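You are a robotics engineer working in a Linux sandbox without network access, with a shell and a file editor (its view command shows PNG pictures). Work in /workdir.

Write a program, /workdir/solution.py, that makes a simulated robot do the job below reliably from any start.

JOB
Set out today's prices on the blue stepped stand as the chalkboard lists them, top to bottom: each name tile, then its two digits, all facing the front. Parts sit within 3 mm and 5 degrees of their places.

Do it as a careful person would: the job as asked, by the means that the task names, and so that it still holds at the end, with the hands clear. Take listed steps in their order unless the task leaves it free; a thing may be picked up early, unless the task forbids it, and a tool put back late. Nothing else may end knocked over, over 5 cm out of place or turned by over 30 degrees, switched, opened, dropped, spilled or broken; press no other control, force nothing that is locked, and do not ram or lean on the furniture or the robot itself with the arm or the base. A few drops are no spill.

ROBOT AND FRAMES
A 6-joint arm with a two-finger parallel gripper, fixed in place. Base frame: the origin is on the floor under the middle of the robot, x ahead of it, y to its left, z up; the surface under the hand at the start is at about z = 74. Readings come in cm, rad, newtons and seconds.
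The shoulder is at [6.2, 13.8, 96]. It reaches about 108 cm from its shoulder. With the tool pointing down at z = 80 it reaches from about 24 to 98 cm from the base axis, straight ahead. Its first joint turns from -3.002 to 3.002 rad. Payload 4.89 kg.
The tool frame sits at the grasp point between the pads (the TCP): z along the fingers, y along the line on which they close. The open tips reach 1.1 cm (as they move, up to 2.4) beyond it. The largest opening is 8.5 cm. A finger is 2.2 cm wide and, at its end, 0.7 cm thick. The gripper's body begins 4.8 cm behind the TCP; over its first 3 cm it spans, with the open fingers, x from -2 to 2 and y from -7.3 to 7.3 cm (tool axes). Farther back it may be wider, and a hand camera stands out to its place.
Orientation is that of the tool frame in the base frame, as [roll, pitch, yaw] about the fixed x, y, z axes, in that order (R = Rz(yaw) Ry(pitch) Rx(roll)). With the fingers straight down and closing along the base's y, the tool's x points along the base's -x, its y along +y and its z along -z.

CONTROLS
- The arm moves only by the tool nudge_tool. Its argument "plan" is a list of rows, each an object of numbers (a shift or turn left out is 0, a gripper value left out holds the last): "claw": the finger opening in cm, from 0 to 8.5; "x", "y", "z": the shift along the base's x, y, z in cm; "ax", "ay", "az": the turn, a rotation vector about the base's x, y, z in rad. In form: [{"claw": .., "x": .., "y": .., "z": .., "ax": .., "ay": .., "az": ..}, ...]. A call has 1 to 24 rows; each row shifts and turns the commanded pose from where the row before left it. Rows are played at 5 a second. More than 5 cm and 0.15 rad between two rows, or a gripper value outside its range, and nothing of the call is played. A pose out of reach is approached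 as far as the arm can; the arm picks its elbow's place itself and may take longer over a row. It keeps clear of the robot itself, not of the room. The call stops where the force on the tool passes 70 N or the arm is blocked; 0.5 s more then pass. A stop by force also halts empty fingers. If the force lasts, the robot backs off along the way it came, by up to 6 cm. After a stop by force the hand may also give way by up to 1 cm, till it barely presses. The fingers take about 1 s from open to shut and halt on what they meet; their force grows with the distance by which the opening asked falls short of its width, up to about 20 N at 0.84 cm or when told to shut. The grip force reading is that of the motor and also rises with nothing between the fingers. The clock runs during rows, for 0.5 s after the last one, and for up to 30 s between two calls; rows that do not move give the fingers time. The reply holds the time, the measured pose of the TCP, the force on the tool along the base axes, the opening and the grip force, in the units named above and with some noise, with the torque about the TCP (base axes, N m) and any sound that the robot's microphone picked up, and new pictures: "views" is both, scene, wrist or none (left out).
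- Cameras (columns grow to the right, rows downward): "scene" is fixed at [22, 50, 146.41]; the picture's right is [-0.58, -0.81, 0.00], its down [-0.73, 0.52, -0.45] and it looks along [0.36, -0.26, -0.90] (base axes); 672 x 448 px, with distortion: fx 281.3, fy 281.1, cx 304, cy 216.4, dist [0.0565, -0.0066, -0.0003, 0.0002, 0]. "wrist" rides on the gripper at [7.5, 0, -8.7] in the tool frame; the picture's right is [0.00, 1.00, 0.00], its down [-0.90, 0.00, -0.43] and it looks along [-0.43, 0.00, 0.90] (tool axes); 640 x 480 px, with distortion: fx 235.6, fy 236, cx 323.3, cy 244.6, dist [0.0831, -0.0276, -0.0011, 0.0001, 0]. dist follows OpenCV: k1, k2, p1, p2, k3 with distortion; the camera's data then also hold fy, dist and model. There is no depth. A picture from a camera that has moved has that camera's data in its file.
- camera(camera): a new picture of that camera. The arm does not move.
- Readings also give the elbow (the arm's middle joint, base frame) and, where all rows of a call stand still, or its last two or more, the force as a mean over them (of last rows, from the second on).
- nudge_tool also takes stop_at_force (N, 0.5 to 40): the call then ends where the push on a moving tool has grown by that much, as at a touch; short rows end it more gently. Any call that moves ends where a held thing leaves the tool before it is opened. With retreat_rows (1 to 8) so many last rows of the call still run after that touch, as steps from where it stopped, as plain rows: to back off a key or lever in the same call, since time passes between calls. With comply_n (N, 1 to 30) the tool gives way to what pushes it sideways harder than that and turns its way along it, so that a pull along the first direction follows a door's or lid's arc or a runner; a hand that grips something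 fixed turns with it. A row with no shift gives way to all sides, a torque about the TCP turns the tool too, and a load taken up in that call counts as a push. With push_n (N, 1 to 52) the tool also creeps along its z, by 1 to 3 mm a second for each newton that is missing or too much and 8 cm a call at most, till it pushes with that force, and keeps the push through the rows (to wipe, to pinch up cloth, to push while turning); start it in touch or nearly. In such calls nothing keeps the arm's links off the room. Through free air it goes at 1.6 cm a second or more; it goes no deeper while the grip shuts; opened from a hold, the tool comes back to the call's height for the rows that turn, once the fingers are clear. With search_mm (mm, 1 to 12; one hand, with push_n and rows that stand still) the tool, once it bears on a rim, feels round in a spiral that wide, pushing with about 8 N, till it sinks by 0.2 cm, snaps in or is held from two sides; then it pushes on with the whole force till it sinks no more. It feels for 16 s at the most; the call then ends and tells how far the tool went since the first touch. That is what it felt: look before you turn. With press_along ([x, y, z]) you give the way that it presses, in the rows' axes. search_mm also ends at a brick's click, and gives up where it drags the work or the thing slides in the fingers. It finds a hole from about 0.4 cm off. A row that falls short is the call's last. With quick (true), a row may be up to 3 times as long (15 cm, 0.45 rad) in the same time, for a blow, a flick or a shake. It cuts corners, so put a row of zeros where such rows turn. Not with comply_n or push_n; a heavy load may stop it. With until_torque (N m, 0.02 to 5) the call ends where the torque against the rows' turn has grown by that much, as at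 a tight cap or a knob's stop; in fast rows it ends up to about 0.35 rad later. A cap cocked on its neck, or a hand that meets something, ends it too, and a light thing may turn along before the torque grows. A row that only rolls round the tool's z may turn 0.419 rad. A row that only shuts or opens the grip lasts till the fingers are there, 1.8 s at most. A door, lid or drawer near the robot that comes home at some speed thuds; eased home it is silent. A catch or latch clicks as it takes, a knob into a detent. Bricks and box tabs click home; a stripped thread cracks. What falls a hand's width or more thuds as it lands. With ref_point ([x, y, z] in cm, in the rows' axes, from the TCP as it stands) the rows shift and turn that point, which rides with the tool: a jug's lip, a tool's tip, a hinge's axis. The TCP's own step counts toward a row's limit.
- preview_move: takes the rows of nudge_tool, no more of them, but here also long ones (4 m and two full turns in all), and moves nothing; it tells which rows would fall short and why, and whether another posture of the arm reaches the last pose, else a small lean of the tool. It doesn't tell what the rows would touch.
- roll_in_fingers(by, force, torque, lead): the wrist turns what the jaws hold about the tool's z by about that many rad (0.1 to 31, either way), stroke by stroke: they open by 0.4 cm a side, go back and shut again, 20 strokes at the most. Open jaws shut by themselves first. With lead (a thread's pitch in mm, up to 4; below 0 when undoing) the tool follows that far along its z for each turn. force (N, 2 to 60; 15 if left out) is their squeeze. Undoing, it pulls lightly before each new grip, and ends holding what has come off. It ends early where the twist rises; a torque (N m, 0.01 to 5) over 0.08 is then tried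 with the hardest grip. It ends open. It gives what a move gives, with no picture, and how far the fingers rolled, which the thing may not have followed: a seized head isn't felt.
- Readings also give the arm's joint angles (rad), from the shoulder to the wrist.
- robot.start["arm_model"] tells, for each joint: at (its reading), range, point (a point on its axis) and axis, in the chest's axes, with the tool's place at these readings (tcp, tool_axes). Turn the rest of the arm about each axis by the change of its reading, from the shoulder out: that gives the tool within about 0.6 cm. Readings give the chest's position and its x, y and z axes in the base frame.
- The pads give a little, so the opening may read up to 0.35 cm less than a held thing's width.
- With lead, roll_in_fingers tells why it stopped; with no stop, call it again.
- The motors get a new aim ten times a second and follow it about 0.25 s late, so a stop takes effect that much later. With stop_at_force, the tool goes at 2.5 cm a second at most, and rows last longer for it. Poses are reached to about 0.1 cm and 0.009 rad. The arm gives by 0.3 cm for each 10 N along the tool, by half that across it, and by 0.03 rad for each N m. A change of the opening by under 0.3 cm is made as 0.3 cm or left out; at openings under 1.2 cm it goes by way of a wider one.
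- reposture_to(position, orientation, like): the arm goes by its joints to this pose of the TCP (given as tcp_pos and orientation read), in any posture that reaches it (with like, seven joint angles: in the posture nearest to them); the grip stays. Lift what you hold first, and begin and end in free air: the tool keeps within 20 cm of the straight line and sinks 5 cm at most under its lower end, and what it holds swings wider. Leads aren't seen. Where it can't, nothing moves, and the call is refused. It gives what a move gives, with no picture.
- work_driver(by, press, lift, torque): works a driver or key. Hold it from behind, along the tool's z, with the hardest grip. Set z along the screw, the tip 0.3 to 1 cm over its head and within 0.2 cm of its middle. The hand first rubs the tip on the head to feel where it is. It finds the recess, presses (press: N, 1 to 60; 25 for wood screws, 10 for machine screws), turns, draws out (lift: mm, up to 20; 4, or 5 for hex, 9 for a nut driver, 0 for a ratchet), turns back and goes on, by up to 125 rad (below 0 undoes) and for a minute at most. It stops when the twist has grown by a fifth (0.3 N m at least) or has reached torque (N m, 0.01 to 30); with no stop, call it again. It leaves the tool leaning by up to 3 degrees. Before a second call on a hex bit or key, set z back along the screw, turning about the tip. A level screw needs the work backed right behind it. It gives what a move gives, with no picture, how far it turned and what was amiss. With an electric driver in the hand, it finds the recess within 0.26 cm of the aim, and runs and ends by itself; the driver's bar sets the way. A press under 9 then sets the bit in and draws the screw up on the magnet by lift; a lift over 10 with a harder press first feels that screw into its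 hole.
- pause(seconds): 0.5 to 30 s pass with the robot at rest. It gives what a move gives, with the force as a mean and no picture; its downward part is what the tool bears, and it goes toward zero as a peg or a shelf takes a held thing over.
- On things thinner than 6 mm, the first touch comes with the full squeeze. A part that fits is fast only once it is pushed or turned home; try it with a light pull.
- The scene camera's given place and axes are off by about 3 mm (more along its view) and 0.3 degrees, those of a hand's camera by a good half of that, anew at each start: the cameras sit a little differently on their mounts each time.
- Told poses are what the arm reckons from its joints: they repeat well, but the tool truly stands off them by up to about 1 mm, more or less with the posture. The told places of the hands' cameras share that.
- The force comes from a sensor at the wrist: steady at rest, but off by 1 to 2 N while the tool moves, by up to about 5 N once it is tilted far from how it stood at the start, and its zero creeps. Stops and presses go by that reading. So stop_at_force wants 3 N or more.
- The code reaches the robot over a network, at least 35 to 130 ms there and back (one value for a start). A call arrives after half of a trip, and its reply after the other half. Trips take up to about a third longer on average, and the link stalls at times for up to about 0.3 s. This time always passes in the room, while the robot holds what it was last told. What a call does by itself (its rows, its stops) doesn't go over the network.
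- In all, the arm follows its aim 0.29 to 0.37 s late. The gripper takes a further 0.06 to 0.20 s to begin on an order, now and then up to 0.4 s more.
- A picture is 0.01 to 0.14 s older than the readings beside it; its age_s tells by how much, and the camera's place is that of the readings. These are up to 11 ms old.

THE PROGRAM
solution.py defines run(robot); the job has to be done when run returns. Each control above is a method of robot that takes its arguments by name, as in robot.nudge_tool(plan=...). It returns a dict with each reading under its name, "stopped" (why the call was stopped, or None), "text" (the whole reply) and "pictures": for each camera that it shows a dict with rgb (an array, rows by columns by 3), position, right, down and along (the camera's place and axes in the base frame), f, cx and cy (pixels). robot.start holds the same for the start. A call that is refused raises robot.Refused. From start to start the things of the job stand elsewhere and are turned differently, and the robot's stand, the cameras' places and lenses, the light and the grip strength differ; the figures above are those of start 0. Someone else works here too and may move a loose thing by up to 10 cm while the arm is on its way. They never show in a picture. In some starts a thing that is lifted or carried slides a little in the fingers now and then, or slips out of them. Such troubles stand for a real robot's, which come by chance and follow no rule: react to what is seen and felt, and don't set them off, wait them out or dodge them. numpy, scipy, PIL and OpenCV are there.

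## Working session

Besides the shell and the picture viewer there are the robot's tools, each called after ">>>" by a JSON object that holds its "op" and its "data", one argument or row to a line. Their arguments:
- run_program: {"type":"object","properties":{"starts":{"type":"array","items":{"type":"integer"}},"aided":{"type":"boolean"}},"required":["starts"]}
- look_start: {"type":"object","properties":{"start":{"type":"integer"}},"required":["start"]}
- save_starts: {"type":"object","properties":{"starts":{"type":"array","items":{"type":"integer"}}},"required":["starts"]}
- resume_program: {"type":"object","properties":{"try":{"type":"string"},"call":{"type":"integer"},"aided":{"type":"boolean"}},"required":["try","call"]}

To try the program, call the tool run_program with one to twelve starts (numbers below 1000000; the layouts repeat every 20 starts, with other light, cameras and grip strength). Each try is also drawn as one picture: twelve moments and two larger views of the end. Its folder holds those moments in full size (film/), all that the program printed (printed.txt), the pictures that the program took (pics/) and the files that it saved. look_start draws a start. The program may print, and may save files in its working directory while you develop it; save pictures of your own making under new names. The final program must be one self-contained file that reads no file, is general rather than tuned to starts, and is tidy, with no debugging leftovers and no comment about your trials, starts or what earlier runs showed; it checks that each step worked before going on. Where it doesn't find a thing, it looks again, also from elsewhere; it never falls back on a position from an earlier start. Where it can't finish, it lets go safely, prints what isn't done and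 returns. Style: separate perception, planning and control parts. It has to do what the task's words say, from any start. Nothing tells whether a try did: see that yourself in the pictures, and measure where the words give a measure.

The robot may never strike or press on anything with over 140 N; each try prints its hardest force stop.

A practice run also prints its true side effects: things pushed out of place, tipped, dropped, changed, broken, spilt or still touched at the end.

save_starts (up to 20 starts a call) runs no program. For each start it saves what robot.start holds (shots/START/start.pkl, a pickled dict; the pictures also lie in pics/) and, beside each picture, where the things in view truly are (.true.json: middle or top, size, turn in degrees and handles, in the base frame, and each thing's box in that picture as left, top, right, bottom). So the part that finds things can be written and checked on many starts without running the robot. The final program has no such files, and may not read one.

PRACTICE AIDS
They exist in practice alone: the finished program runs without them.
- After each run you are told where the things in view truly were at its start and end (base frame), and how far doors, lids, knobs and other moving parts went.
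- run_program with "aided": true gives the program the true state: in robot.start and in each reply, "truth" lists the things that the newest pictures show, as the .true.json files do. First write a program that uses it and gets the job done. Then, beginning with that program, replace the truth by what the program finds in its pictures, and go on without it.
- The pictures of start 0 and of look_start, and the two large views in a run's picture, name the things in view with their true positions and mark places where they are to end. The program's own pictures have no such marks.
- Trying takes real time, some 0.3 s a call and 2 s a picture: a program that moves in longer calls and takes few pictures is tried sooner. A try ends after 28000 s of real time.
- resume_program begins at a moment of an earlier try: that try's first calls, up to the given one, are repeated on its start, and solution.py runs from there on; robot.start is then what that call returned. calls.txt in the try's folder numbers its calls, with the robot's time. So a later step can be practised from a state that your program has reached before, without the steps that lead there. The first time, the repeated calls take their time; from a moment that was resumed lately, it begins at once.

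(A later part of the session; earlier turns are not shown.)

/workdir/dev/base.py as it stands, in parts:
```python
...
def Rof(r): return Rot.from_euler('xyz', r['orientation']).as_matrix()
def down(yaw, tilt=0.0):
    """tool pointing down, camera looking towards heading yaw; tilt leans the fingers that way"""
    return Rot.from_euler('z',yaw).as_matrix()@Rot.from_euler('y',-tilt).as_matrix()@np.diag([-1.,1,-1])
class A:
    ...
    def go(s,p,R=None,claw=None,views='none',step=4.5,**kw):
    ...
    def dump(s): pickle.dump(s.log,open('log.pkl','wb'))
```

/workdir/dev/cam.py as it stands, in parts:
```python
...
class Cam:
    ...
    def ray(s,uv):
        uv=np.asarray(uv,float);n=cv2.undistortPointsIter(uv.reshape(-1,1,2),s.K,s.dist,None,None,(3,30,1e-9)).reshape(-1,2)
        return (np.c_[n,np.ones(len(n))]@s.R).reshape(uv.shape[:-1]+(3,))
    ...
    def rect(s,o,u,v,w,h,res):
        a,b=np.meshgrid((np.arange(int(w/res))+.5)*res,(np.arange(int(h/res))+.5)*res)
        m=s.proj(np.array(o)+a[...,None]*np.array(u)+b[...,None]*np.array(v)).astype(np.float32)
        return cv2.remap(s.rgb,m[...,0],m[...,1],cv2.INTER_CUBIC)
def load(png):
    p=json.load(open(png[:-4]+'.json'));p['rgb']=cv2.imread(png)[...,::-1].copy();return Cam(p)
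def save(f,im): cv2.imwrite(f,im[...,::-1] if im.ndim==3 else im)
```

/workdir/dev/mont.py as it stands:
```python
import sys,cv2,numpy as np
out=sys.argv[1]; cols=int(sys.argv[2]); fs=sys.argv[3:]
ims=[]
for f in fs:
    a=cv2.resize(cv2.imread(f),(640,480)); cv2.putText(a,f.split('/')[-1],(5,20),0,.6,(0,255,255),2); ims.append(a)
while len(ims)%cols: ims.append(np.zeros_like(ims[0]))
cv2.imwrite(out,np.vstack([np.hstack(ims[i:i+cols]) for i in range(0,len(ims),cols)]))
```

```bash
cd /workdir; grep -v -E '^(clock|tcp_pos|orientation|wrist_force|moment|width|grip_force|joint|elbow|chest|stopped in|mean)' runs/004_start13/printed.txt | cut -c1-190 | sed 's/stopped in row.*got/STOP/' | head -90; ls runs/004_start13/pics/*.png | wc -l; python3 dev/mont.py dev/m.png 4 $(ls runs/004_start13/pics/*wrist.png | tail -n +2 | head -16)
```

```text
go [ 55 -20 105] -> [55.03, -19.96, 105.03] [-3.141, 0.005, -1.571] None 3.5 [-0.1, 0.6, 0.7] 3.44
zero [55.02, -19.96, 105.04] [-3.141, 0.005, -1.572] None 4.5 [-0.5, 0.6, 0.8] [-0.43, 0.49, 0.8] [-0.08, -0.09, 0.01] 3.44 0.1
zero [55.02, -19.96, 105.03] [-3.141, 0.005, -1.572] None 5.4 [-0.4, 0.6, 0.9] [-0.44, 0.45, 0.8] [-0.09, -0.08, 0.01] 3.44 0.1
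zero [55.02, -19.96, 105.03] [-3.141, 0.005, -1.572] None 6.4 [-0.4, 0.6, 0.6] [-0.46, 0.45, 0.81] [-0.1, -0.08, 0.01] 3.44 0.0
x+.03 [55.02, -19.96, 105.03] [-3.141, 0.005, -1.572] None 7.3 [-0.5, 0.6, 0.7] None [-0.09, -0.09, 0.01] 3.44 0.0
x+.03 [55.02, -19.96, 105.03] [-3.141, 0.005, -1.572] None 8.3 [-0.7, 0.3, 0.8] None [-0.05, -0.11, 0.01] 3.44 0.1
x+.03 [55.02, -19.96, 105.03] [-3.141, 0.005, -1.572] None 9.2 [-0.6, 0.4, 0.9] None [-0.06, -0.09, 0.01] 3.44 0.1
x+.03 [55.11, -19.9, 105.01] [-3.141, 0.005, -1.572] None 10.2 [-0.7, 0.4, 0.8] None [-0.06, -0.11, 0.01] 3.44 0.1
x-.03 [55.11, -19.91, 105.01] [-3.141, 0.005, -1.572] None 11.1 [-0.6, 0.4, 0.8] None [-0.06, -0.09, 0.01] 3.44 0.1
x-.03 [55.06, -19.96, 105.04] [-3.141, 0.005, -1.572] None 12.1 [-0.1, 0.7, 0.9] None [-0.11, -0.03, 0.01] 3.44 0.1
x-.03 [55.08, -19.95, 105.04] [-3.141, 0.005, -1.572] None 13.0 [-0.2, 0.7, 0.4] None [-0.1, -0.04, 0.01] 3.44 0.1
x-.03 [55.08, -19.95, 105.04] [-3.141, 0.005, -1.572] None 14.0 [-0.3, 0.7, 0.5] None [-0.11, -0.05, 0.01] 3.44 0.0
az [55.08, -19.95, 105.04] [-3.141, 0.005, -1.572] None 14.9 [-0.2, 0.6, 0.7] None [-0.09, -0.05, 0.01] 3.44 0.0
az [55.08, -19.95, 105.04] [-3.141, 0.005, -1.572] None 15.9 [-0.4, 0.6, 0.6] None [-0.09, -0.06, 0.01] 3.44 0.1
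az [55.08, -19.95, 105.04] [-3.142, 0.005, -1.564] None 16.9 [-0.6, 0.6, 0.5] None [-0.09, -0.08, 0.01] 3.44 0.1
ay [55.08, -19.95, 105.04] [-3.142, 0.005, -1.564] None 17.9 [-0.3, 0.5, 0.6] None [-0.08, -0.05, 0.01] 3.44 0.1
ay [55.08, -19.95, 105.04] [3.134, 0.0, -1.564] None 18.8 [-0.4, 1.1, 0.5] None [-0.18, -0.06, 0.01] 3.44 0.1
ay [55.09, -19.95, 105.04] [3.134, 0.0, -1.564] None 19.8 [-0.1, 1.2, 0.8] None [-0.18, -0.02, 0.01] 3.44 0.0
go [53.1 17.2 98. ] -> [52.97, 17.25, 97.97] [-3.14, -0.002, -1.573] None 22.7 [-0.5, 0.4, -0.2] 3.44
go [53.1 17.2 86. ] -> [53.15, 17.19, 86.01] [-3.14, -0.002, -1.573] None 24.5 [-0.3, 0.8, 1.2] 3.44
go [53.1 17.2 86. ] -> [53.15, 17.18, 86.01] [3.138, 0.005, -1.564] None 25.8 [0.2, 0.8, 1.3] 3.44
go [53.1 17.2 80.6] -> [53.03, 17.2, 80.64] [-3.138, -0.002, -1.573] None 27.4 [0.0, 0.6, 0.7] 3.44
go [53.1 17.2 80.6] -> [53.04, 17.21, 80.53] [-3.138, -0.002, -1.573] None 28.7 [0.2, 0.8, 0.8] 3.44
shut [53.05, 17.2, 80.54] [3.14, 0.005, -1.573] None 30.1 [0.5, 1.3, 0.6] [0.36, 1.21, 0.62] [-0.16, 0.1, 0.01] 1.41 21.5
go [53.1 17.2 98. ] -> [53.15, 17.17, 98.02] [3.14, -0.004, -1.564] None 32.0 [0.3, 1.4, -0.8] 1.41
   truth {'name': 'tomato name tile', 'centre': [53.2, 17.2, 94.9], 'size': [10.0, 1.4, 5.6], 'yaw': -90.0, 'tilt': 1, 'foot_top_z': [92.0, 97.7]}
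go [ 72.63 -13.75  98.  ] -> [72.61, -13.72, 98.01] [-3.141, -0.003, -1.572] None 35.0 [-0.9, 0.9, -0.5] 1.41
go [ 72.63 -13.75  93.  ] -> [72.6, -13.73, 92.98] [-3.138, 0.003, -1.573] None 36.5 [-0.8, 0.8, -0.5] 1.41
go [ 72.63 -13.75  93.  ] -> [72.68, -13.81, 92.97] [3.138, -0.002, -1.571] None 37.9 [0.2, 0.8, -0.1] 1.41
   truth {'name': 'tomato name tile', 'centre': [72.7, -13.8, 89.8], 'size': [10.0, 1.4, 5.6], 'yaw': -90.0, 'tilt': 1, 'foot_top_z': [87.0, 92.7]}
ins [72.72, -13.81, 92.54] [3.138, -0.002, -1.573] None 39.1 [0.7, 1.2, -0.1] None [-0.18, 0.11, 0.01] 1.41 22.1
ins [72.69, -13.8, 92.0] [3.138, -0.002, -1.573] None 40.2 [0.5, 0.4, -0.4] None [-0.07, 0.09, 0.01] 1.41 22.2
ins [72.67, -13.78, 91.46] [3.138, -0.004, -1.571] None 41.4 [0.0, 0.9, -0.6] None [-0.14, 0.13, 0.04] 1.41 21.4
ins [72.67, -13.78, 91.01] [3.138, -0.002, -1.571] None 42.5 [0.0, 0.7, -0.3] None [-0.09, 0.04, 0.03] 1.41 22.0
ins [72.67, -13.78, 90.47] [3.138, -0.002, -1.573] None 43.7 [0.3, 0.9, -0.2] None [-0.13, 0.05, 0.02] 1.41 21.8
ins [72.68, -13.77, 90.35] [3.14, 0.002, -1.57] stopped in row 2: the force on the tool changed by as much as was asked; the commanded pose now lies on the row's line, as far along as the to
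rest [72.68, -13.78, 90.35] [3.138, 0.002, -1.57] None 46.4 [0.2, 1.2, 0.4] [0.45, 1.18, 0.31] [-0.19, 0.06, 0.0] 1.41 21.7
   truth {'name': 'tomato name tile', 'centre': [72.7, -13.8, 87.2], 'size': [10.0, 1.4, 5.6], 'yaw': -90.0, 'tilt': 0, 'foot_top_z': [84.4, 90.0]}
open [72.68, -13.78, 90.35] [3.138, 0.002, -1.57] None 48.2 [0.3, 1.1, 0.4] [0.42, 1.06, 0.27] [-0.16, 0.05, 0.01] 2.25 0.1
go [ 72.68 -13.78  98.  ] -> [72.65, -13.82, 98.0] [3.14, 0.002, -1.57] None 49.8 [-0.7, 1.5, -0.2] 2.25
   truth {'name': 'tomato name tile', 'centre': [72.7, -13.8, 87.2], 'size': [10.0, 1.4, 5.6], 'yaw': -90.0, 'tilt': 0, 'foot_top_z': [84.4, 90.0]}
go [ 59.2 -63.4  98. ] -> [59.19, -63.41, 97.99] [-3.142, 0.0, -1.278] None 53.3 [0.1, 1.6, 0.3] 3.44
go [ 59.2 -63.4  86. ] -> [59.15, -63.39, 86.0] [-3.142, 0.0, -1.278] None 55.1 [0.4, 1.1, 0.9] 3.44
go [ 59.2 -63.4  86. ] -> [59.26, -63.4, 86.02] [-3.141, 0.0, -1.269] None 56.4 [-0.4, 0.9, 0.4] 3.44
go [ 59.2 -63.4  80.6] -> [59.21, -63.34, 80.57] [-3.141, 0.0, -1.269] None 58.0 [-0.2, 1.0, 0.7] 3.44
go [ 59.2 -63.4  80.6] -> [59.12, -63.41, 80.58] [3.142, 0.0, -1.278] None 59.4 [-0.3, 1.2, 0.7] 3.44
shut [59.14, -63.4, 80.58] [-3.14, 0.0, -1.278] None 60.9 [0.5, 1.5, 0.5] [0.2, 1.43, 0.66] [-0.18, -0.07, 0.02] 1.41 21.9
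go [ 59.2 -63.4  98. ] -> [59.27, -63.41, 98.07] [3.142, 0.0, -1.278] None 62.9 [0.1, 1.6, -0.2] 1.41
   truth {'name': 'number eight tile', 'centre': [59.2, -63.5, 94.9], 'size': [3.6, 1.4, 5.6], 'yaw': -73.0, 'tilt': 1, 'foot_top_z': [92.1, 97.7]}
go [ 72.63 -21.95  98.  ] -> [72.69, -21.92, 97.98] [3.138, -0.005, -1.567] None 66.1 [-0.3, -0.5, 0.4] 1.41
go [ 72.63 -21.95  93.  ] -> [72.59, -21.97, 92.96] [-3.14, 0.002, -1.567] None 67.6 [0.6, 0.8, 0.4] 1.41
go [ 72.63 -21.95  93.  ] -> [72.59, -21.97, 92.96] [-3.14, 0.002, -1.576] None 69.0 [0.6, 0.6, 0.6] 1.41
   truth {'name': 'number eight tile', 'centre': [72.6, -22.0, 89.8], 'size': [3.6, 1.4, 5.6], 'yaw': -90.0, 'tilt': 1, 'foot_top_z': [87.0, 92.6]}
ins [72.63, -21.92, 92.46] [-3.14, 0.002, -1.576] None 70.2 [0.3, -0.3, 0.1] None [0.04, 0.05, 0.02] 1.41 22.0
ins [72.64, -21.92, 91.98] [-3.14, 0.002, -1.576] None 71.3 [0.1, 0.4, 0.3] None [-0.06, 0.02, 0.01] 1.41 21.7
ins [72.62, -21.96, 91.51] [-3.142, 0.002, -1.576] None 72.5 [-1.7, 0.6, 0.1] None [-0.12, -0.03, 0.03] 1.41 21.7
ins [72.62, -21.92, 91.01] [-3.14, 0.002, -1.576] None 73.6 [0.3, 0.6, 0.6] None [-0.1, 0.06, 0.02] 1.41 22.0
ins [72.61, -21.94, 90.54] [-3.14, 0.002, -1.576] None 74.8 [0.0, 0.2, 0.8] None [-0.04, 0.01, 0.02] 1.41 22.2
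ins [72.64, -21.95, 90.36] [-3.138, 0.0, -1.576] stopped in row 2: the force on the tool changed by as much as was asked; the commanded pose now lies on the row's line, as far along as the t
rest [72.63, -21.94, 90.36] [-3.14, 0.002, -1.576] None 77.5 [-0.2, 1.3, 0.8] [-0.01, 1.19, 1.02] [-0.2, 0.0, 0.02] 1.41 22.2
   truth {'name': 'number eight tile', 'centre': [72.6, -22.0, 87.2], 'size': [3.6, 1.4, 5.6], 'yaw': -90.0, 'tilt': 0, 'foot_top_z': [84.4, 90.0]}
open [72.63, -21.94, 90.36] [-3.14, 0.002, -1.576] None 78.8 [-0.3, 1.3, 0.9] [-0.1, 1.26, 0.95] [-0.18, -0.03, 0.02] 2.21 0.2
go [ 72.63 -21.94  98.  ] -> [72.62, -21.96, 97.99] [-3.14, 0.002, -1.576] None 80.4 [-0.3, 0.7, -0.1] 2.21
   truth {'name': 'number eight tile', 'centre': [72.6, -22.0, 87.2], 'size': [3.6, 1.4, 5.6], 'yaw': -90.0, 'tilt': 0, 'foot_top_z': [84.4, 90.0]}
go [ 53.3 -44.5  98. ] -> [53.29, -44.48, 98.0] [3.14, -0.003, -1.277] None 83.0 [0.3, 1.8, 0.1] 3.4
go [ 53.3 -44.5  86. ] -> [53.35, -44.53, 86.02] [3.14, -0.002, -1.269] None 84.7 [-0.2, 0.9, 0.5] 3.4
go [ 53.3 -44.5  86. ] -> [53.27, -44.43, 85.98] [3.14, -0.002, -1.278] None 86.0 [0.4, 1.0, -0.1] 3.4
go [ 53.3 -44.5  80.6] -> [53.31, -44.51, 80.58] [-3.14, 0.01, -1.269] None 87.6 [0.1, 0.5, 0.6] 3.4
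go [ 53.3 -44.5  80.6] -> [53.31, -44.52, 80.6] [3.14, -0.002, -1.278] None 88.9 [-0.4, 1.1, 0.4] 3.4
shut [53.31, -44.52, 80.6] [3.14, -0.002, -1.278] None 90.5 [0.3, 1.0, 0.3] [-0.13, 1.11, 0.27] [-0.13, 0.04, 0.0] 1.41 21.9
go [ 53.3 -44.5  98. ] -> [53.32, -44.5, 98.0] [3.14, -0.002, -1.278] None 92.5 [-0.5, 0.8, -0.9] 1.41
   truth {'name': 'number five tile', 'centre': [53.3, -44.6, 94.8], 'size': [3.6, 1.4, 5.6], 'yaw': -73.0, 'tilt': 1, 'foot_top_z': [92.0, 97.6]}
go [ 72.63 -26.55  98.  ] -> [72.6, -26.52, 98.02] [-3.137, 0.002, -1.568] None 94.9 [-0.5, 0.5, -0.3] 1.41
go [ 72.63 -26.55  93.  ] -> [72.65, -26.57, 92.96] [3.14, -0.005, -1.567] None 96.4 [0.2, 0.8, 1.2] 1.41
go [ 72.63 -26.55  93.  ] -> [72.64, -26.61, 93.05] [3.14, -0.005, -1.567] None 97.8 [0.1, 1.1, 0.8] 1.41
   truth {'name': 'number five tile', 'centre': [72.6, -26.6, 89.8], 'size': [3.6, 1.4, 5.6], 'yaw': -90.0, 'tilt': 1, 'foot_top_z': [87.0, 92.7]}
ins [72.66, -26.58, 92.56] [3.14, -0.005, -1.567] None 98.9 [-0.3, 0.7, 1.6] None [-0.09, -0.03, 0.01] 1.41 21.6
ins [72.66, -26.55, 92.08] [-3.141, -0.005, -1.567] None 100.1 [-0.1, 0.9, -0.1] None [-0.13, 0.0, 0.01] 1.41 22.2
ins [72.63, -26.56, 91.56] [3.14, -0.005, -1.567] None 101.2 [-0.6, -0.1, -0.1] None [0.02, -0.07, 0.01] 1.41 21.6
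ins [72.64, -26.57, 91.03] [3.14, -0.005, -1.567] None 102.4 [-0.1, 0.3, 0.1] None [-0.05, -0.01, 0.01] 1.41 22.1
ins [72.65, -26.58, 90.57] [-3.141, -0.005, -1.567] None 103.6 [0.2, 1.1, 0.5] None [-0.14, 0.04, 0.01] 1.41 21.8
ins [72.66, -26.58, 90.43] [-3.141, -0.004, -1.567] stopped in row 2: the force on the tool changed by as much as was asked; the commanded pose now lies on the row's line, as far along as th
rest [72.65, -26.58, 90.43] [3.14, -0.005, -1.567] None 106.2 [-0.3, 0.3, 0.3] [-0.1, 0.34, 0.29] [-0.03, -0.03, 0.02] 1.41 21.7
   truth {'name': 'number five tile', 'centre': [72.6, -26.6, 87.2], 'size': [3.6, 1.4, 5.6], 'yaw': -90.0, 'tilt': 0, 'foot_top_z': [84.4, 90.0]}
open [72.65, -26.58, 90.43] [3.142, 0.004, -1.567] None 107.4 [-0.4, 0.5, 0.7] [-0.15, 0.51, 0.73] [-0.06, -0.04, 0.01] 2.21 0.0
go [ 72.65 -26.58  98.  ] -> [72.63, -26.58, 98.01] [3.142, 0.004, -1.567] None 109.1 [-0.3, 0.6, 0.1] 2.21
   truth {'name': 'number five tile', 'centre': [72.6, -26.6, 87.2], 'size': [3.6, 1.4, 5.6], 'yaw': -90.0, 'tilt': 0, 'foot_top_z': [84.4, 90.0]}
go [60.1  4.2 98. ] -> [60.05, 4.19, 97.94] [-3.14, 0.0, -1.576] None 111.9 [-0.4, 0.4, 0.3] 3.4
go [60.1  4.2 86. ] -> [60.13, 4.2, 86.05] [3.14, 0.0, -1.569] None 113.7 [-0.5, 1.3, 0.5] 3.4
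go [60.1  4.2 86. ] -> [60.14, 4.2, 85.96] [3.14, 0.0, -1.569] None 115.0 [-0.7, 1.4, 1.0] 3.4
62
```

View /workdir/dev/m.png

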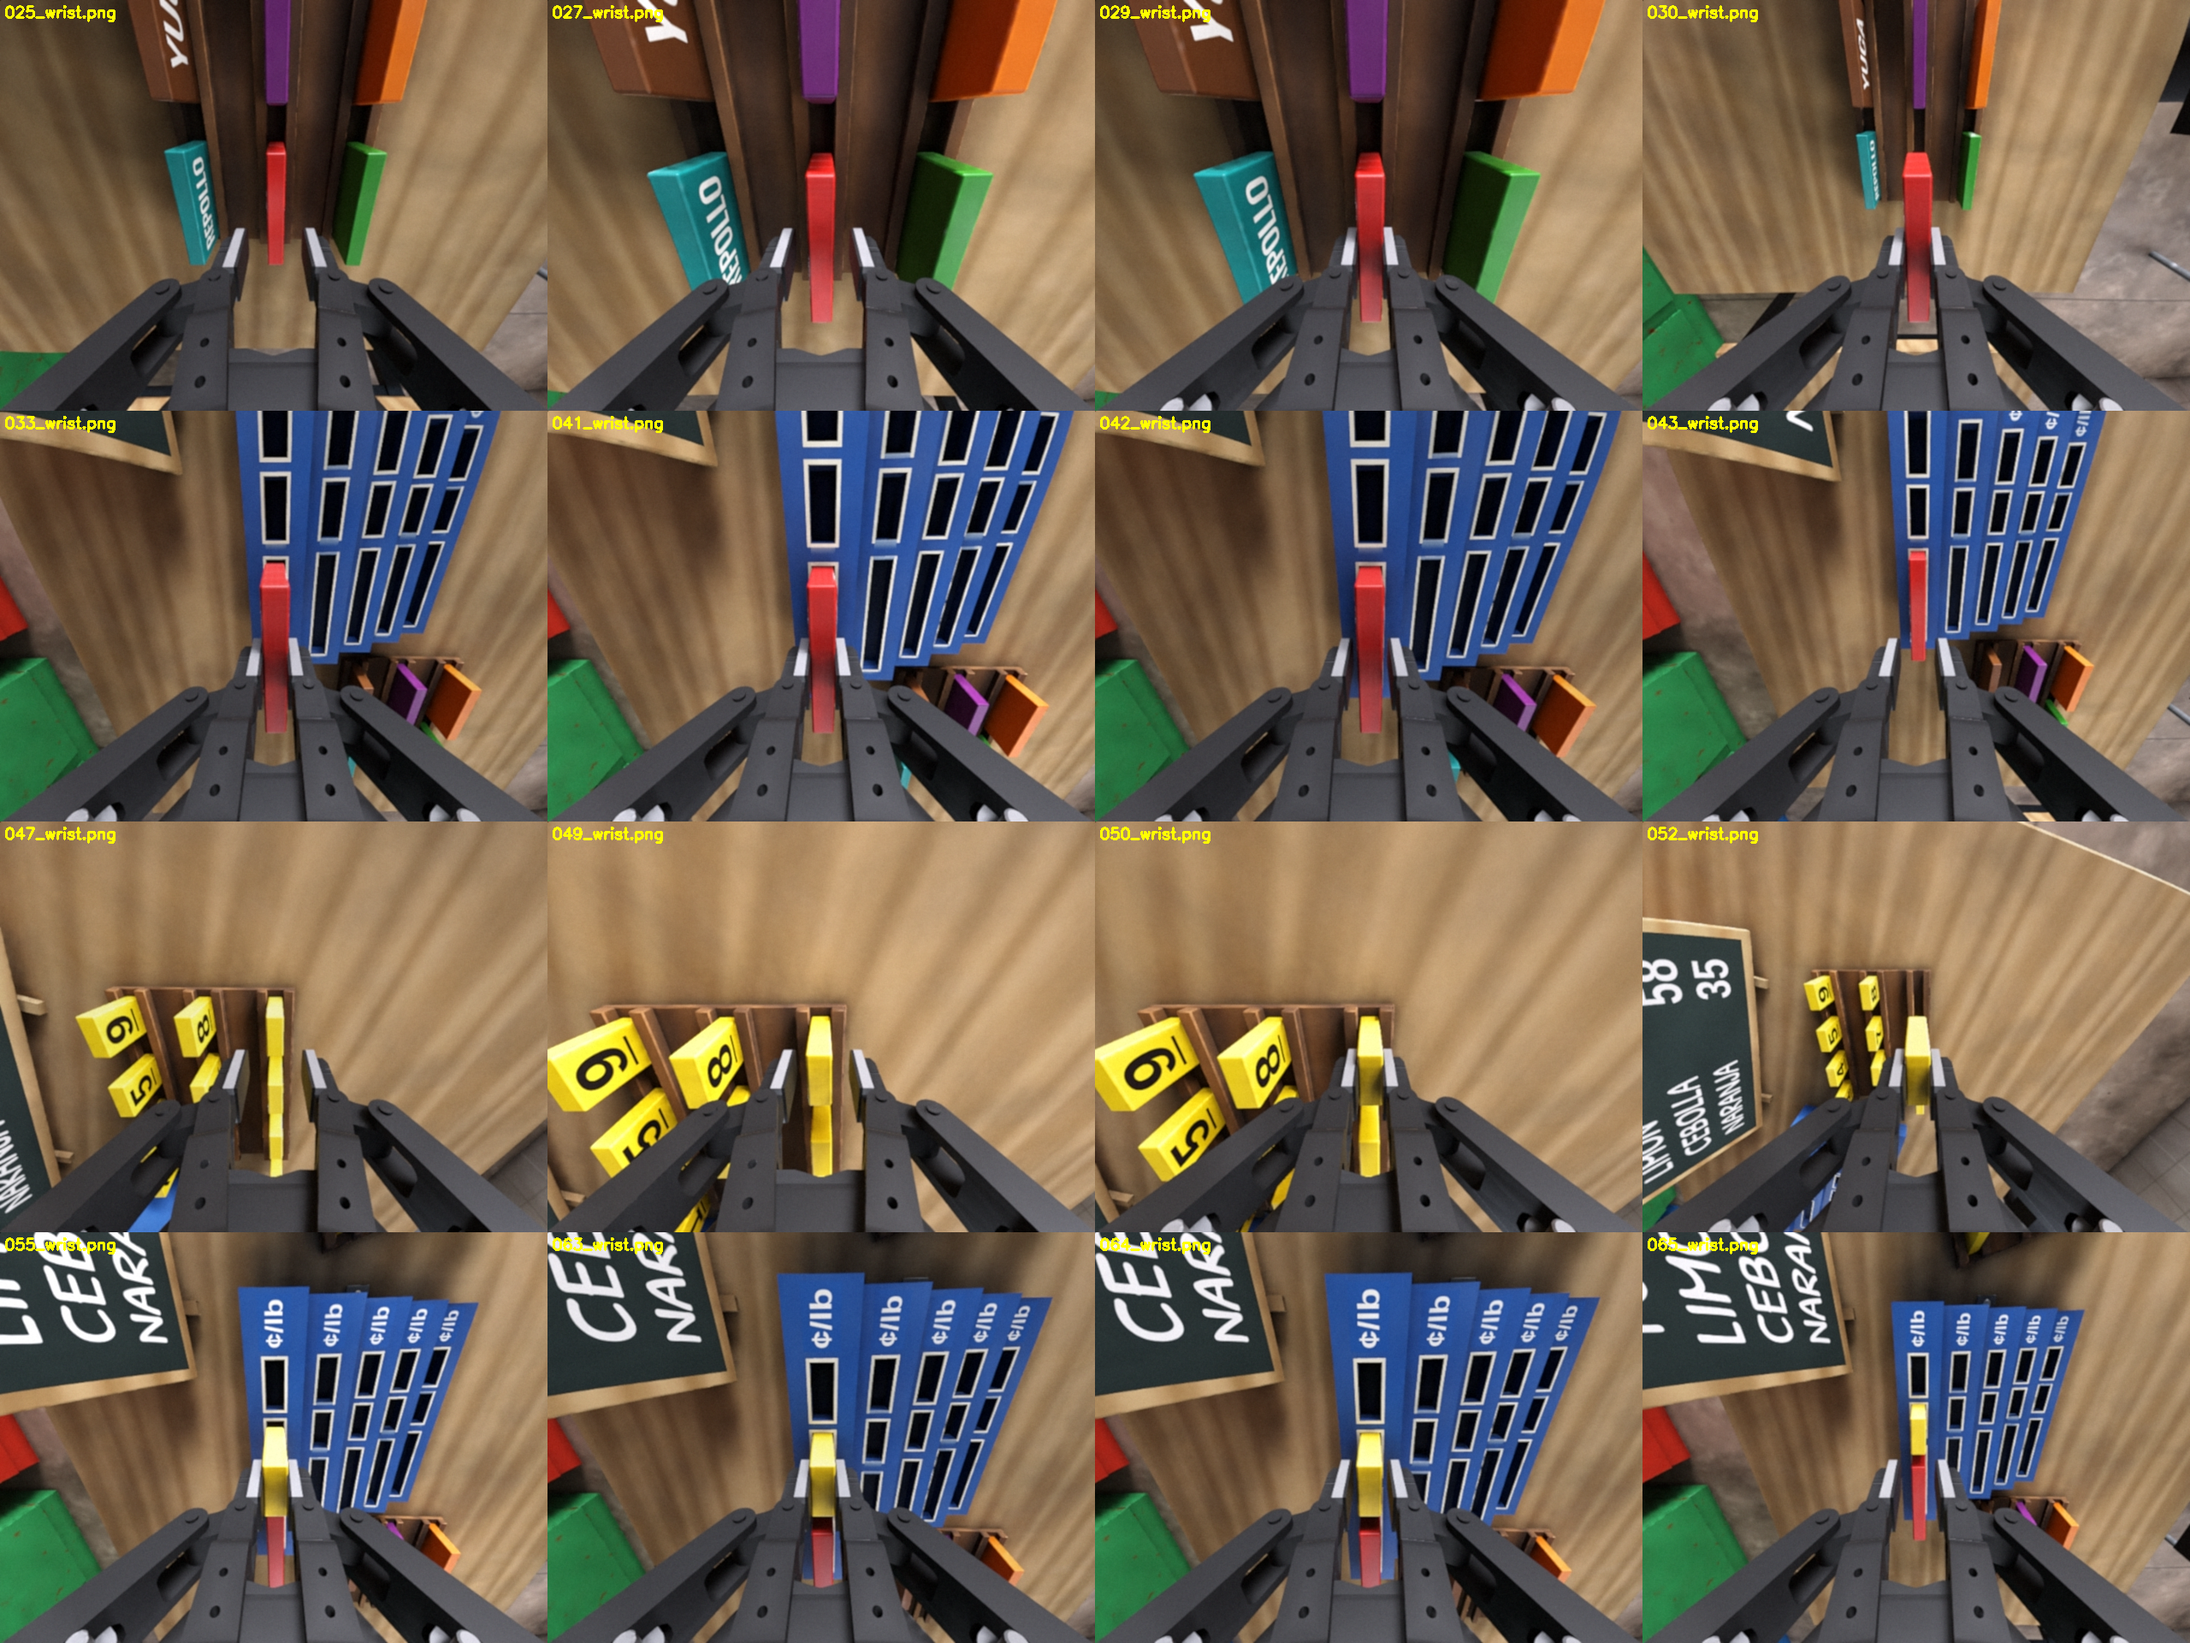

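```bash
cd /workdir; python3 -c "
import json;print(json.load(open('shots/13/pics/000_scene.json')))"
cat dev/base.py > solution.py; cat >> solution.py <<'EOF'
def run(robot):
    a=A(robot)
    sc=robot.start['pictures']['scene']; al=np.array(sc['along']); az=np.arctan2(al[1],al[0])
    p=np.array(sc['position'])+al*30+np.array([0,0,-6.])
    print(p,az)
    a.go(p,down(az),claw=1.4,views='scene')
    a.go(p,down(az-np.pi/2),views='scene')
    a.go(p,down(az),claw=3.4,views='scene')
    a.go(p,down(az+np.pi/2),views='scene')
    a.go(p,down(az),claw=8.5,views='scene')
    a.go([50,-40,105],down(0,0.9),views='wrist')
    a.go([60,-55,100],down(0.4,1.0),views='wrist')
    a.go([62,-25,112],down(-0.4,0.7),views='wrist')
    a.go([65,-40,95],down(0,1.2),views='wrist')
    a.go([70,-40,105],down(0,0.),views='wrist')
    a.dump()
EOF
```

```text
{'position': [22.0, -50.0, 130.41], 'right': [0.6826, -0.7308, 0.0], 'down': [-0.4867, -0.4545, -0.746], 'along': [0.5452, 0.5092, -0.6659], 'f': 279.7, 'cx': 304.0, 'cy': 216.4, 'fy': 279.5, 'dist': [0.0565, -0.0066, -0.0003, 0.0002, 0], 'model': 'radial', 'age_s': 0.115}
```

>>> {"op": "run_program", "data": {
  "starts": [13]
}}

```text
start 13: the program ran to its end; ended at 28 s after 10 calls; force stops 0; side effects: none; picture: runs/005_start13/film.png
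truly, at the start (base frame, cm): lime name tile middle [46.1, 17.3, 77.4], turned -90.0 degrees; orange name tile middle [46.1, 4.3, 77.4], turned -90.0 degrees; tomato name tile middle [53.1, 17.2, 77.4], turned -90.0 degrees; onion name tile middle [53.1, 4.2, 77.4], turned -90.0 degrees; cassava name tile middle [60.1, 4.2, 77.4], turned -90.0 degrees; number five tile middle [53.3, -44.5, 77.4], turned -73.0 degrees; number three tile middle [55.3, -50.8, 77.4], turned -73.0 degrees; number zero tile middle [57.3, -57.1, 77.4], turned -73.0 degrees; number eight tile middle [59.2, -63.4, 77.4], turned -73.0 degrees; number two tile middle [60.0, -42.4, 77.4], turned -73.0 degrees; number five tile middle [62.0, -48.7, 77.4], turned -73.0 degrees; number seven tile middle [64.0, -55.0, 77.4], turned -73.0 degrees; number eight tile middle [65.9, -61.3, 77.4], turned -73.0 degrees; number four tile middle [68.7, -46.6, 77.4], turned -73.0 degrees; number five tile middle [70.6, -52.9, 77.4], turned -73.0 degrees; number one tile middle [66.7, -40.3, 77.4], turned -73.0 degrees
truly, at the end (base frame, cm): lime name tile middle [46.1, 17.3, 77.4], turned -90.0 degrees; orange name tile middle [46.1, 4.3, 77.4], turned -90.0 degrees; tomato name tile middle [53.1, 17.2, 77.4], turned -90.0 degrees; onion name tile middle [53.1, 4.2, 77.4], turned -90.0 degrees; cassava name tile middle [60.1, 4.2, 77.4], turned -90.0 degrees; number five tile middle [53.3, -44.5, 77.4], turned -73.0 degrees; number three tile middle [55.3, -50.8, 77.4], turned -73.0 degrees; number zero tile middle [57.3, -57.1, 77.4], turned -73.0 degrees; number eight tile middle [59.2, -63.4, 77.4], turned -73.0 degrees; number two tile middle [60.0, -42.4, 77.4], turned -73.0 degrees; number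 five tile middle [62.0, -48.7, 77.4], turned -73.0 degrees; number seven tile middle [64.0, -55.0, 77.4], turned -73.0 degrees; number eight tile middle [65.9, -61.3, 77.4], turned -73.0 degrees; number four tile middle [68.7, -46.6, 77.4], turned -73.0 degrees; number five tile middle [70.6, -52.9, 77.4], turned -73.0 degrees; chalkboard middle [91.4, -44.7, 89.4], turned -89.0 degrees
[ 38.356 -34.724 104.433] 0.7512687806800082
go [ 38.36 -34.72 104.43] -> [38.31, -34.67, 104.42] [3.138, 0.002, -2.389] None 2.4 [0.0, 1.5, 0.4] 1.45
go [ 38.36 -34.72 104.43] -> [38.35, -34.7, 104.44] [-3.138, -0.002, 2.322] None 5.9 [0.3, 0.4, 0.3] 1.45
go [ 38.36 -34.72 104.43] -> [38.35, -34.71, 104.44] [-3.14, -0.002, -2.389] None 9.5 [0.7, 0.9, 0.1] 3.44
go [ 38.36 -34.72 104.43] -> [38.46, -34.64, 104.44] [3.138, 0.0, -1.176] None 12.2 [-0.8, 0.5, 0.0] 3.44
go [ 38.36 -34.72 104.43] -> [38.39, -34.75, 104.42] [3.138, 0.0, -2.399] None 15.2 [0.0, 0.9, 0.3] 8.53
go [ 50 -40 105] -> [50.01, -39.91, 104.98] [-3.137, 0.899, -3.135] None 18.1 [0.4, -0.2, 2.4] 8.48
go [ 60 -55 100] -> [60.02, -55.01, 99.96] [-3.14, 1.0, -2.74] None 20.3 [0.4, -1.4, 2.5] 8.53
go [ 62 -25 112] -> [61.99, -25.06, 112.06] [3.138, 0.703, 2.738] None 23.1 [-1.3, -0.1, 1.6] 8.53
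go [ 65 -40  95] -> [65.0, -39.95, 94.97] [-3.134, 1.197, -3.14] None 25.4 [0.8, -1.0, 3.4] 8.53
go [ 70 -40 105] -> [70.06, -40.06, 105.01] [3.133, 0.0, -3.14] None 28.4 [0.2, 0.8, 0.1] 8.53
```

```bash
cd /workdir; python3 - <<'EOF'
import sys; sys.path.insert(0,'dev')
from cam import *; from base import Rof
L=pickle.load(open('runs/005_start13/log.pkl','rb'))
ims=[]
for r,ax in ((L[0],1),(L[1],0),(L[2],1),(L[4],1)):
    c=Cam(r['pictures']['scene']);R=Rof(r);p=np.array(r['tcp_pos'])
    o=p-R[:,ax]*12-R[:,2]*22
    im=c.rect(o,R[:,ax],R[:,2],24,26,.04); im=(255*(im/255.)**.5).astype(np.uint8)
    for k in range(0,25,2): cv2.line(im,(k*25,0),(k*25,650),(255,0,0) if k==12 else (0,160,0),1);cv2.putText(im,str(k-12),(k*25+2,645),0,.4,(255,255,0))
    for k in range(0,27,2): cv2.line(im,(0,k*25),(600,k*25),(255,0,0) if k==22 else (0,160,0),1);cv2.putText(im,str(k-22),(2,k*25-2),0,.4,(255,255,0))
    ims.append(im)
save('dev/m.png',np.vstack([np.hstack(ims[:2]),np.hstack(ims[2:])]))
EOF
python3 dev/mont.py dev/m2.png 3 $(ls runs/005_start13/pics/*wrist.png | tail -n 5) $(ls runs/005_start13/pics/*scene.png | sed -n 3p)
```

```text
(no output)
```

View /workdir/dev/m.png

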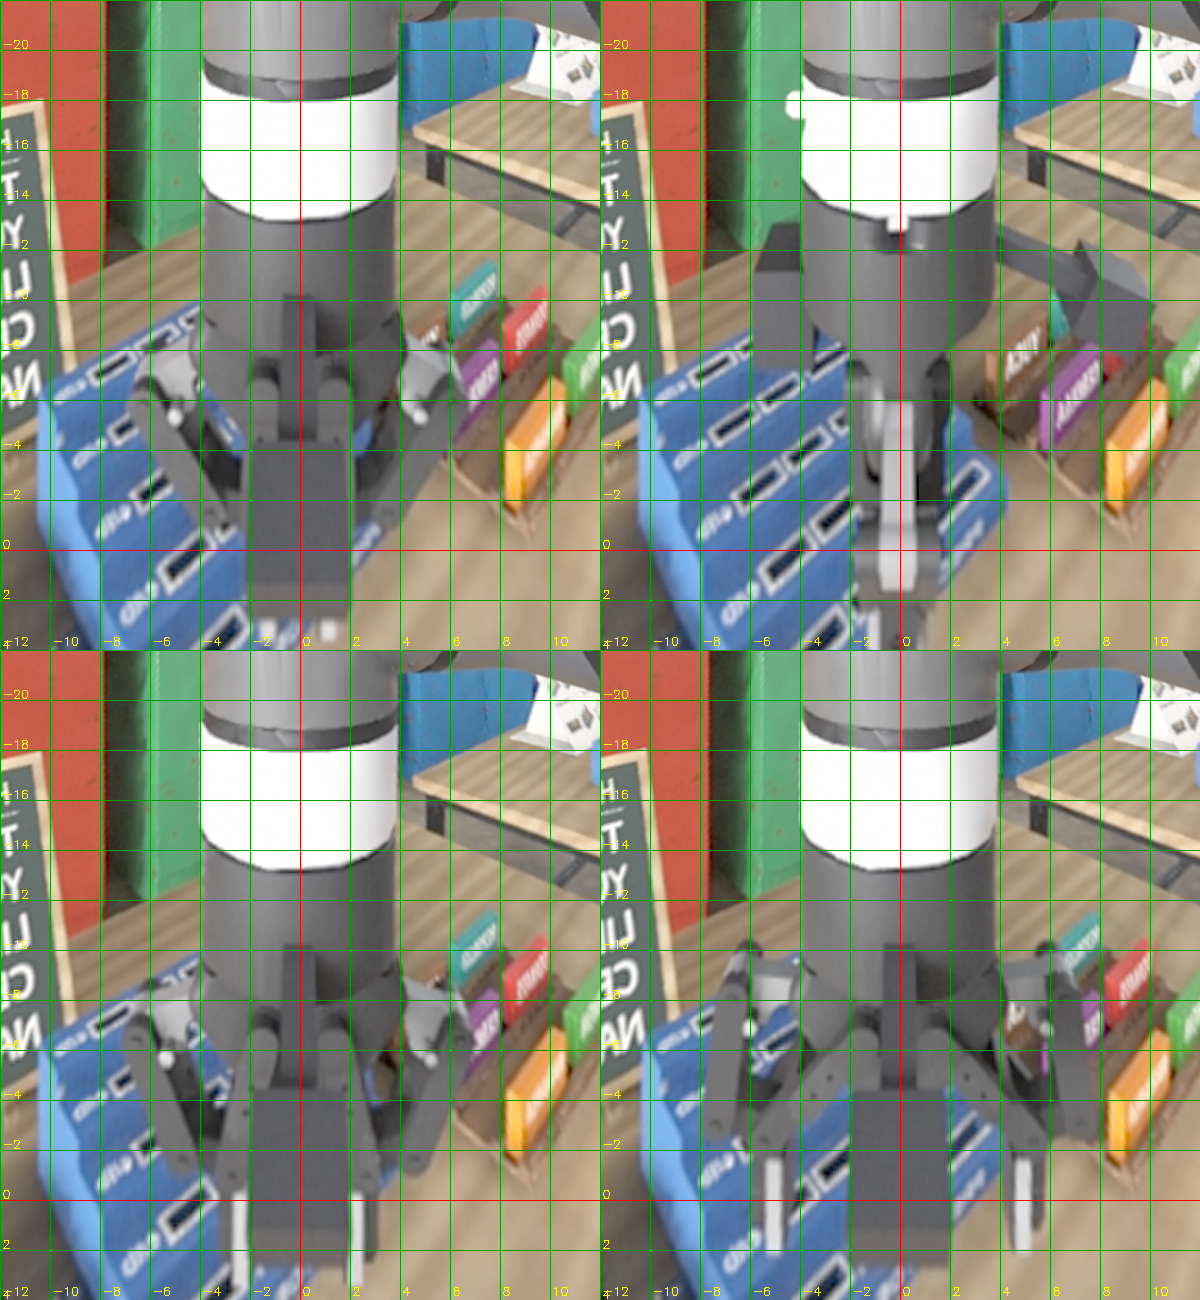

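View /workdir/dev/m2.png

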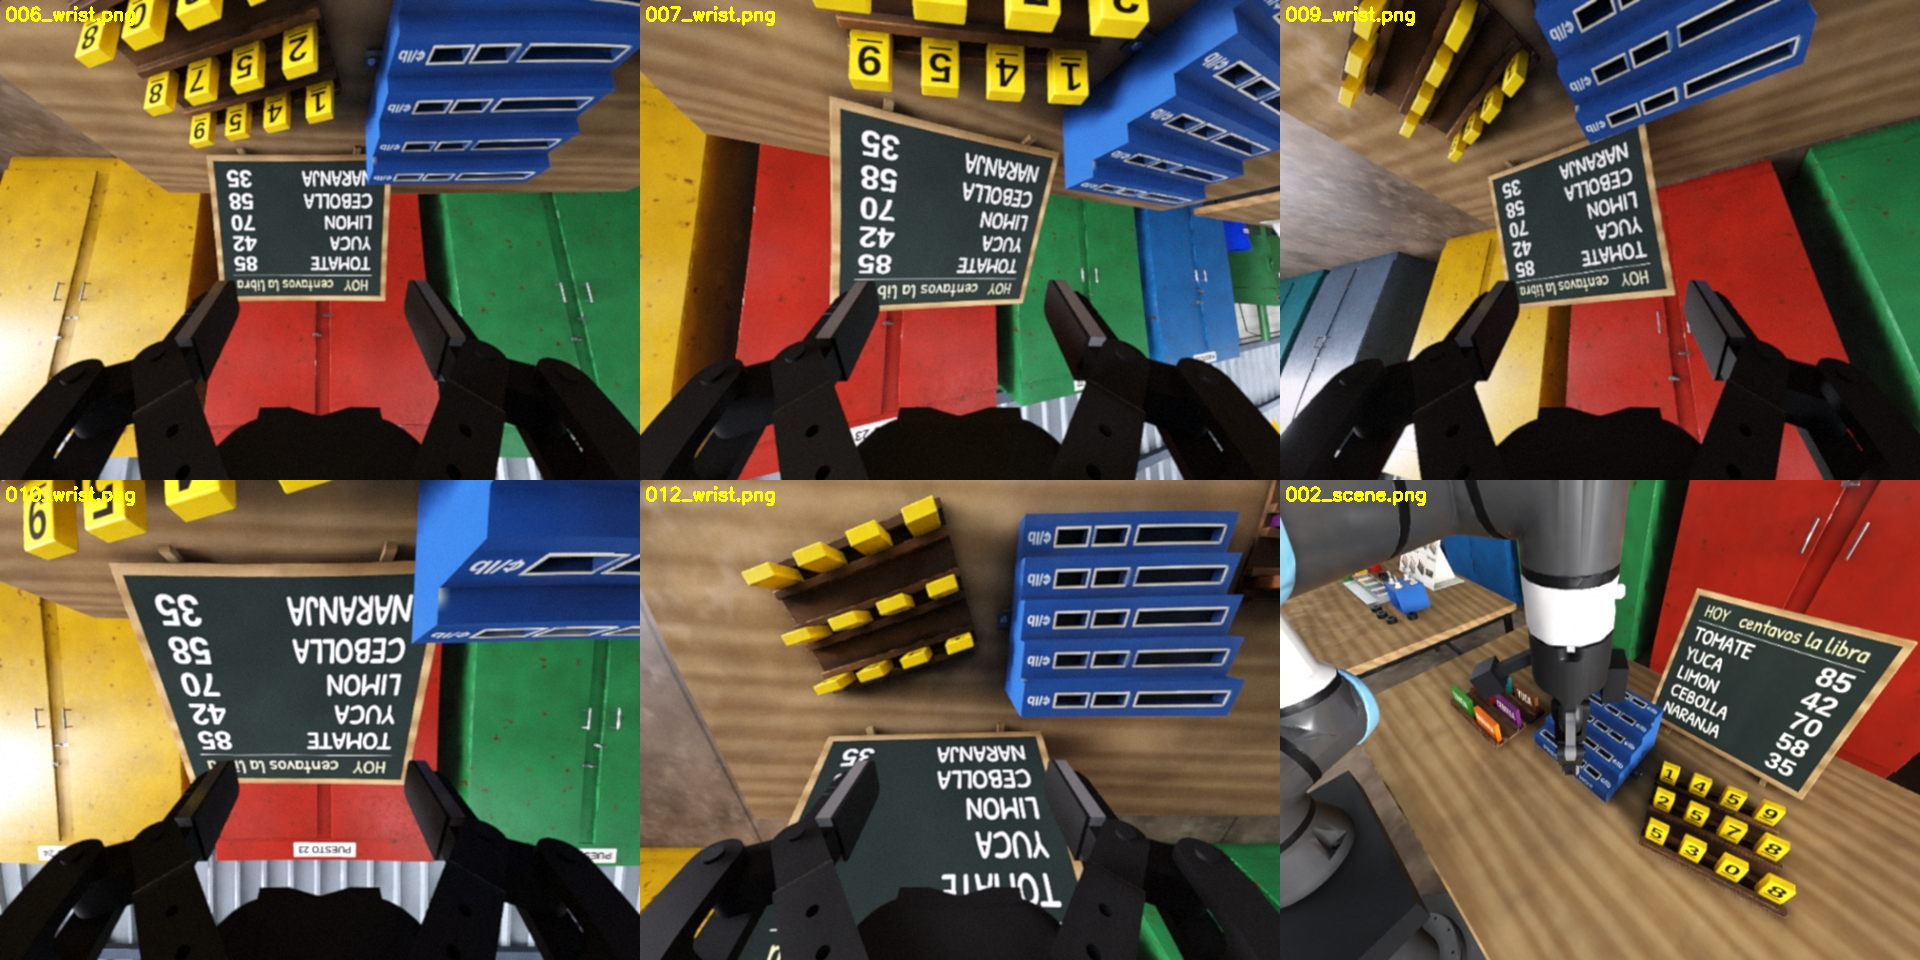

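```bash
cd /workdir; python3 - <<'EOF'
import sys; sys.path.insert(0,'dev')
from cam import *
C={n:load(f'runs/005_start13/pics/{n}_wrist.png') for n in ['006','007','009','010','012']}
def tri(obs):
    A=np.zeros((3,3));b=np.zeros(3)
    for n,uv in obs:
        d=C[n].ray(np.array(uv,float));d/=np.linalg.norm(d);M=np.eye(3)-np.outer(d,d);A+=M;b+=M@C[n].pos
    return np.linalg.solve(A,b)
BR=tri([('006',(207,156)),('007',(190,97)),('009',(208,176)),('010',(109,83)),('012',(188,257))])
BL=tri([('007',(419,152)),('012',(405,252))])
TL=tri([('006',(385,300)),('007',(383,302)),('009',(394,294)),('010',(404,303))])
print(BR,BL,TL,np.linalg.norm(BR-BL),np.linalg.norm(TL-BL))
u=(BR-BL)/np.linalg.norm(BR-BL);v=BL-TL;v-=u*(v@u);v/=np.linalg.norm(v);print(u,v,np.degrees(np.arcsin(np.hypot(*v[:2]))))
ims=[C[n].rect(TL-2*u-2*v,u,v,40,36,.06) for n in ('007','009','010','006')]
save('dev/m.png',np.vstack([np.hstack(ims[:2]),np.hstack(ims[2:])]))
EOF
```

```text
[ 83.15359367 -64.10424693  75.27029307] [ 83.05069845 -24.71163104  74.39025031] [ 95.31772889 -25.58230531 104.49287605] 39.402579220374484 32.51778262012196
[ 0.00261138 -0.99974714  0.02233465] [-0.37755724 -0.02166734 -0.92573271] 22.22089726003457
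```

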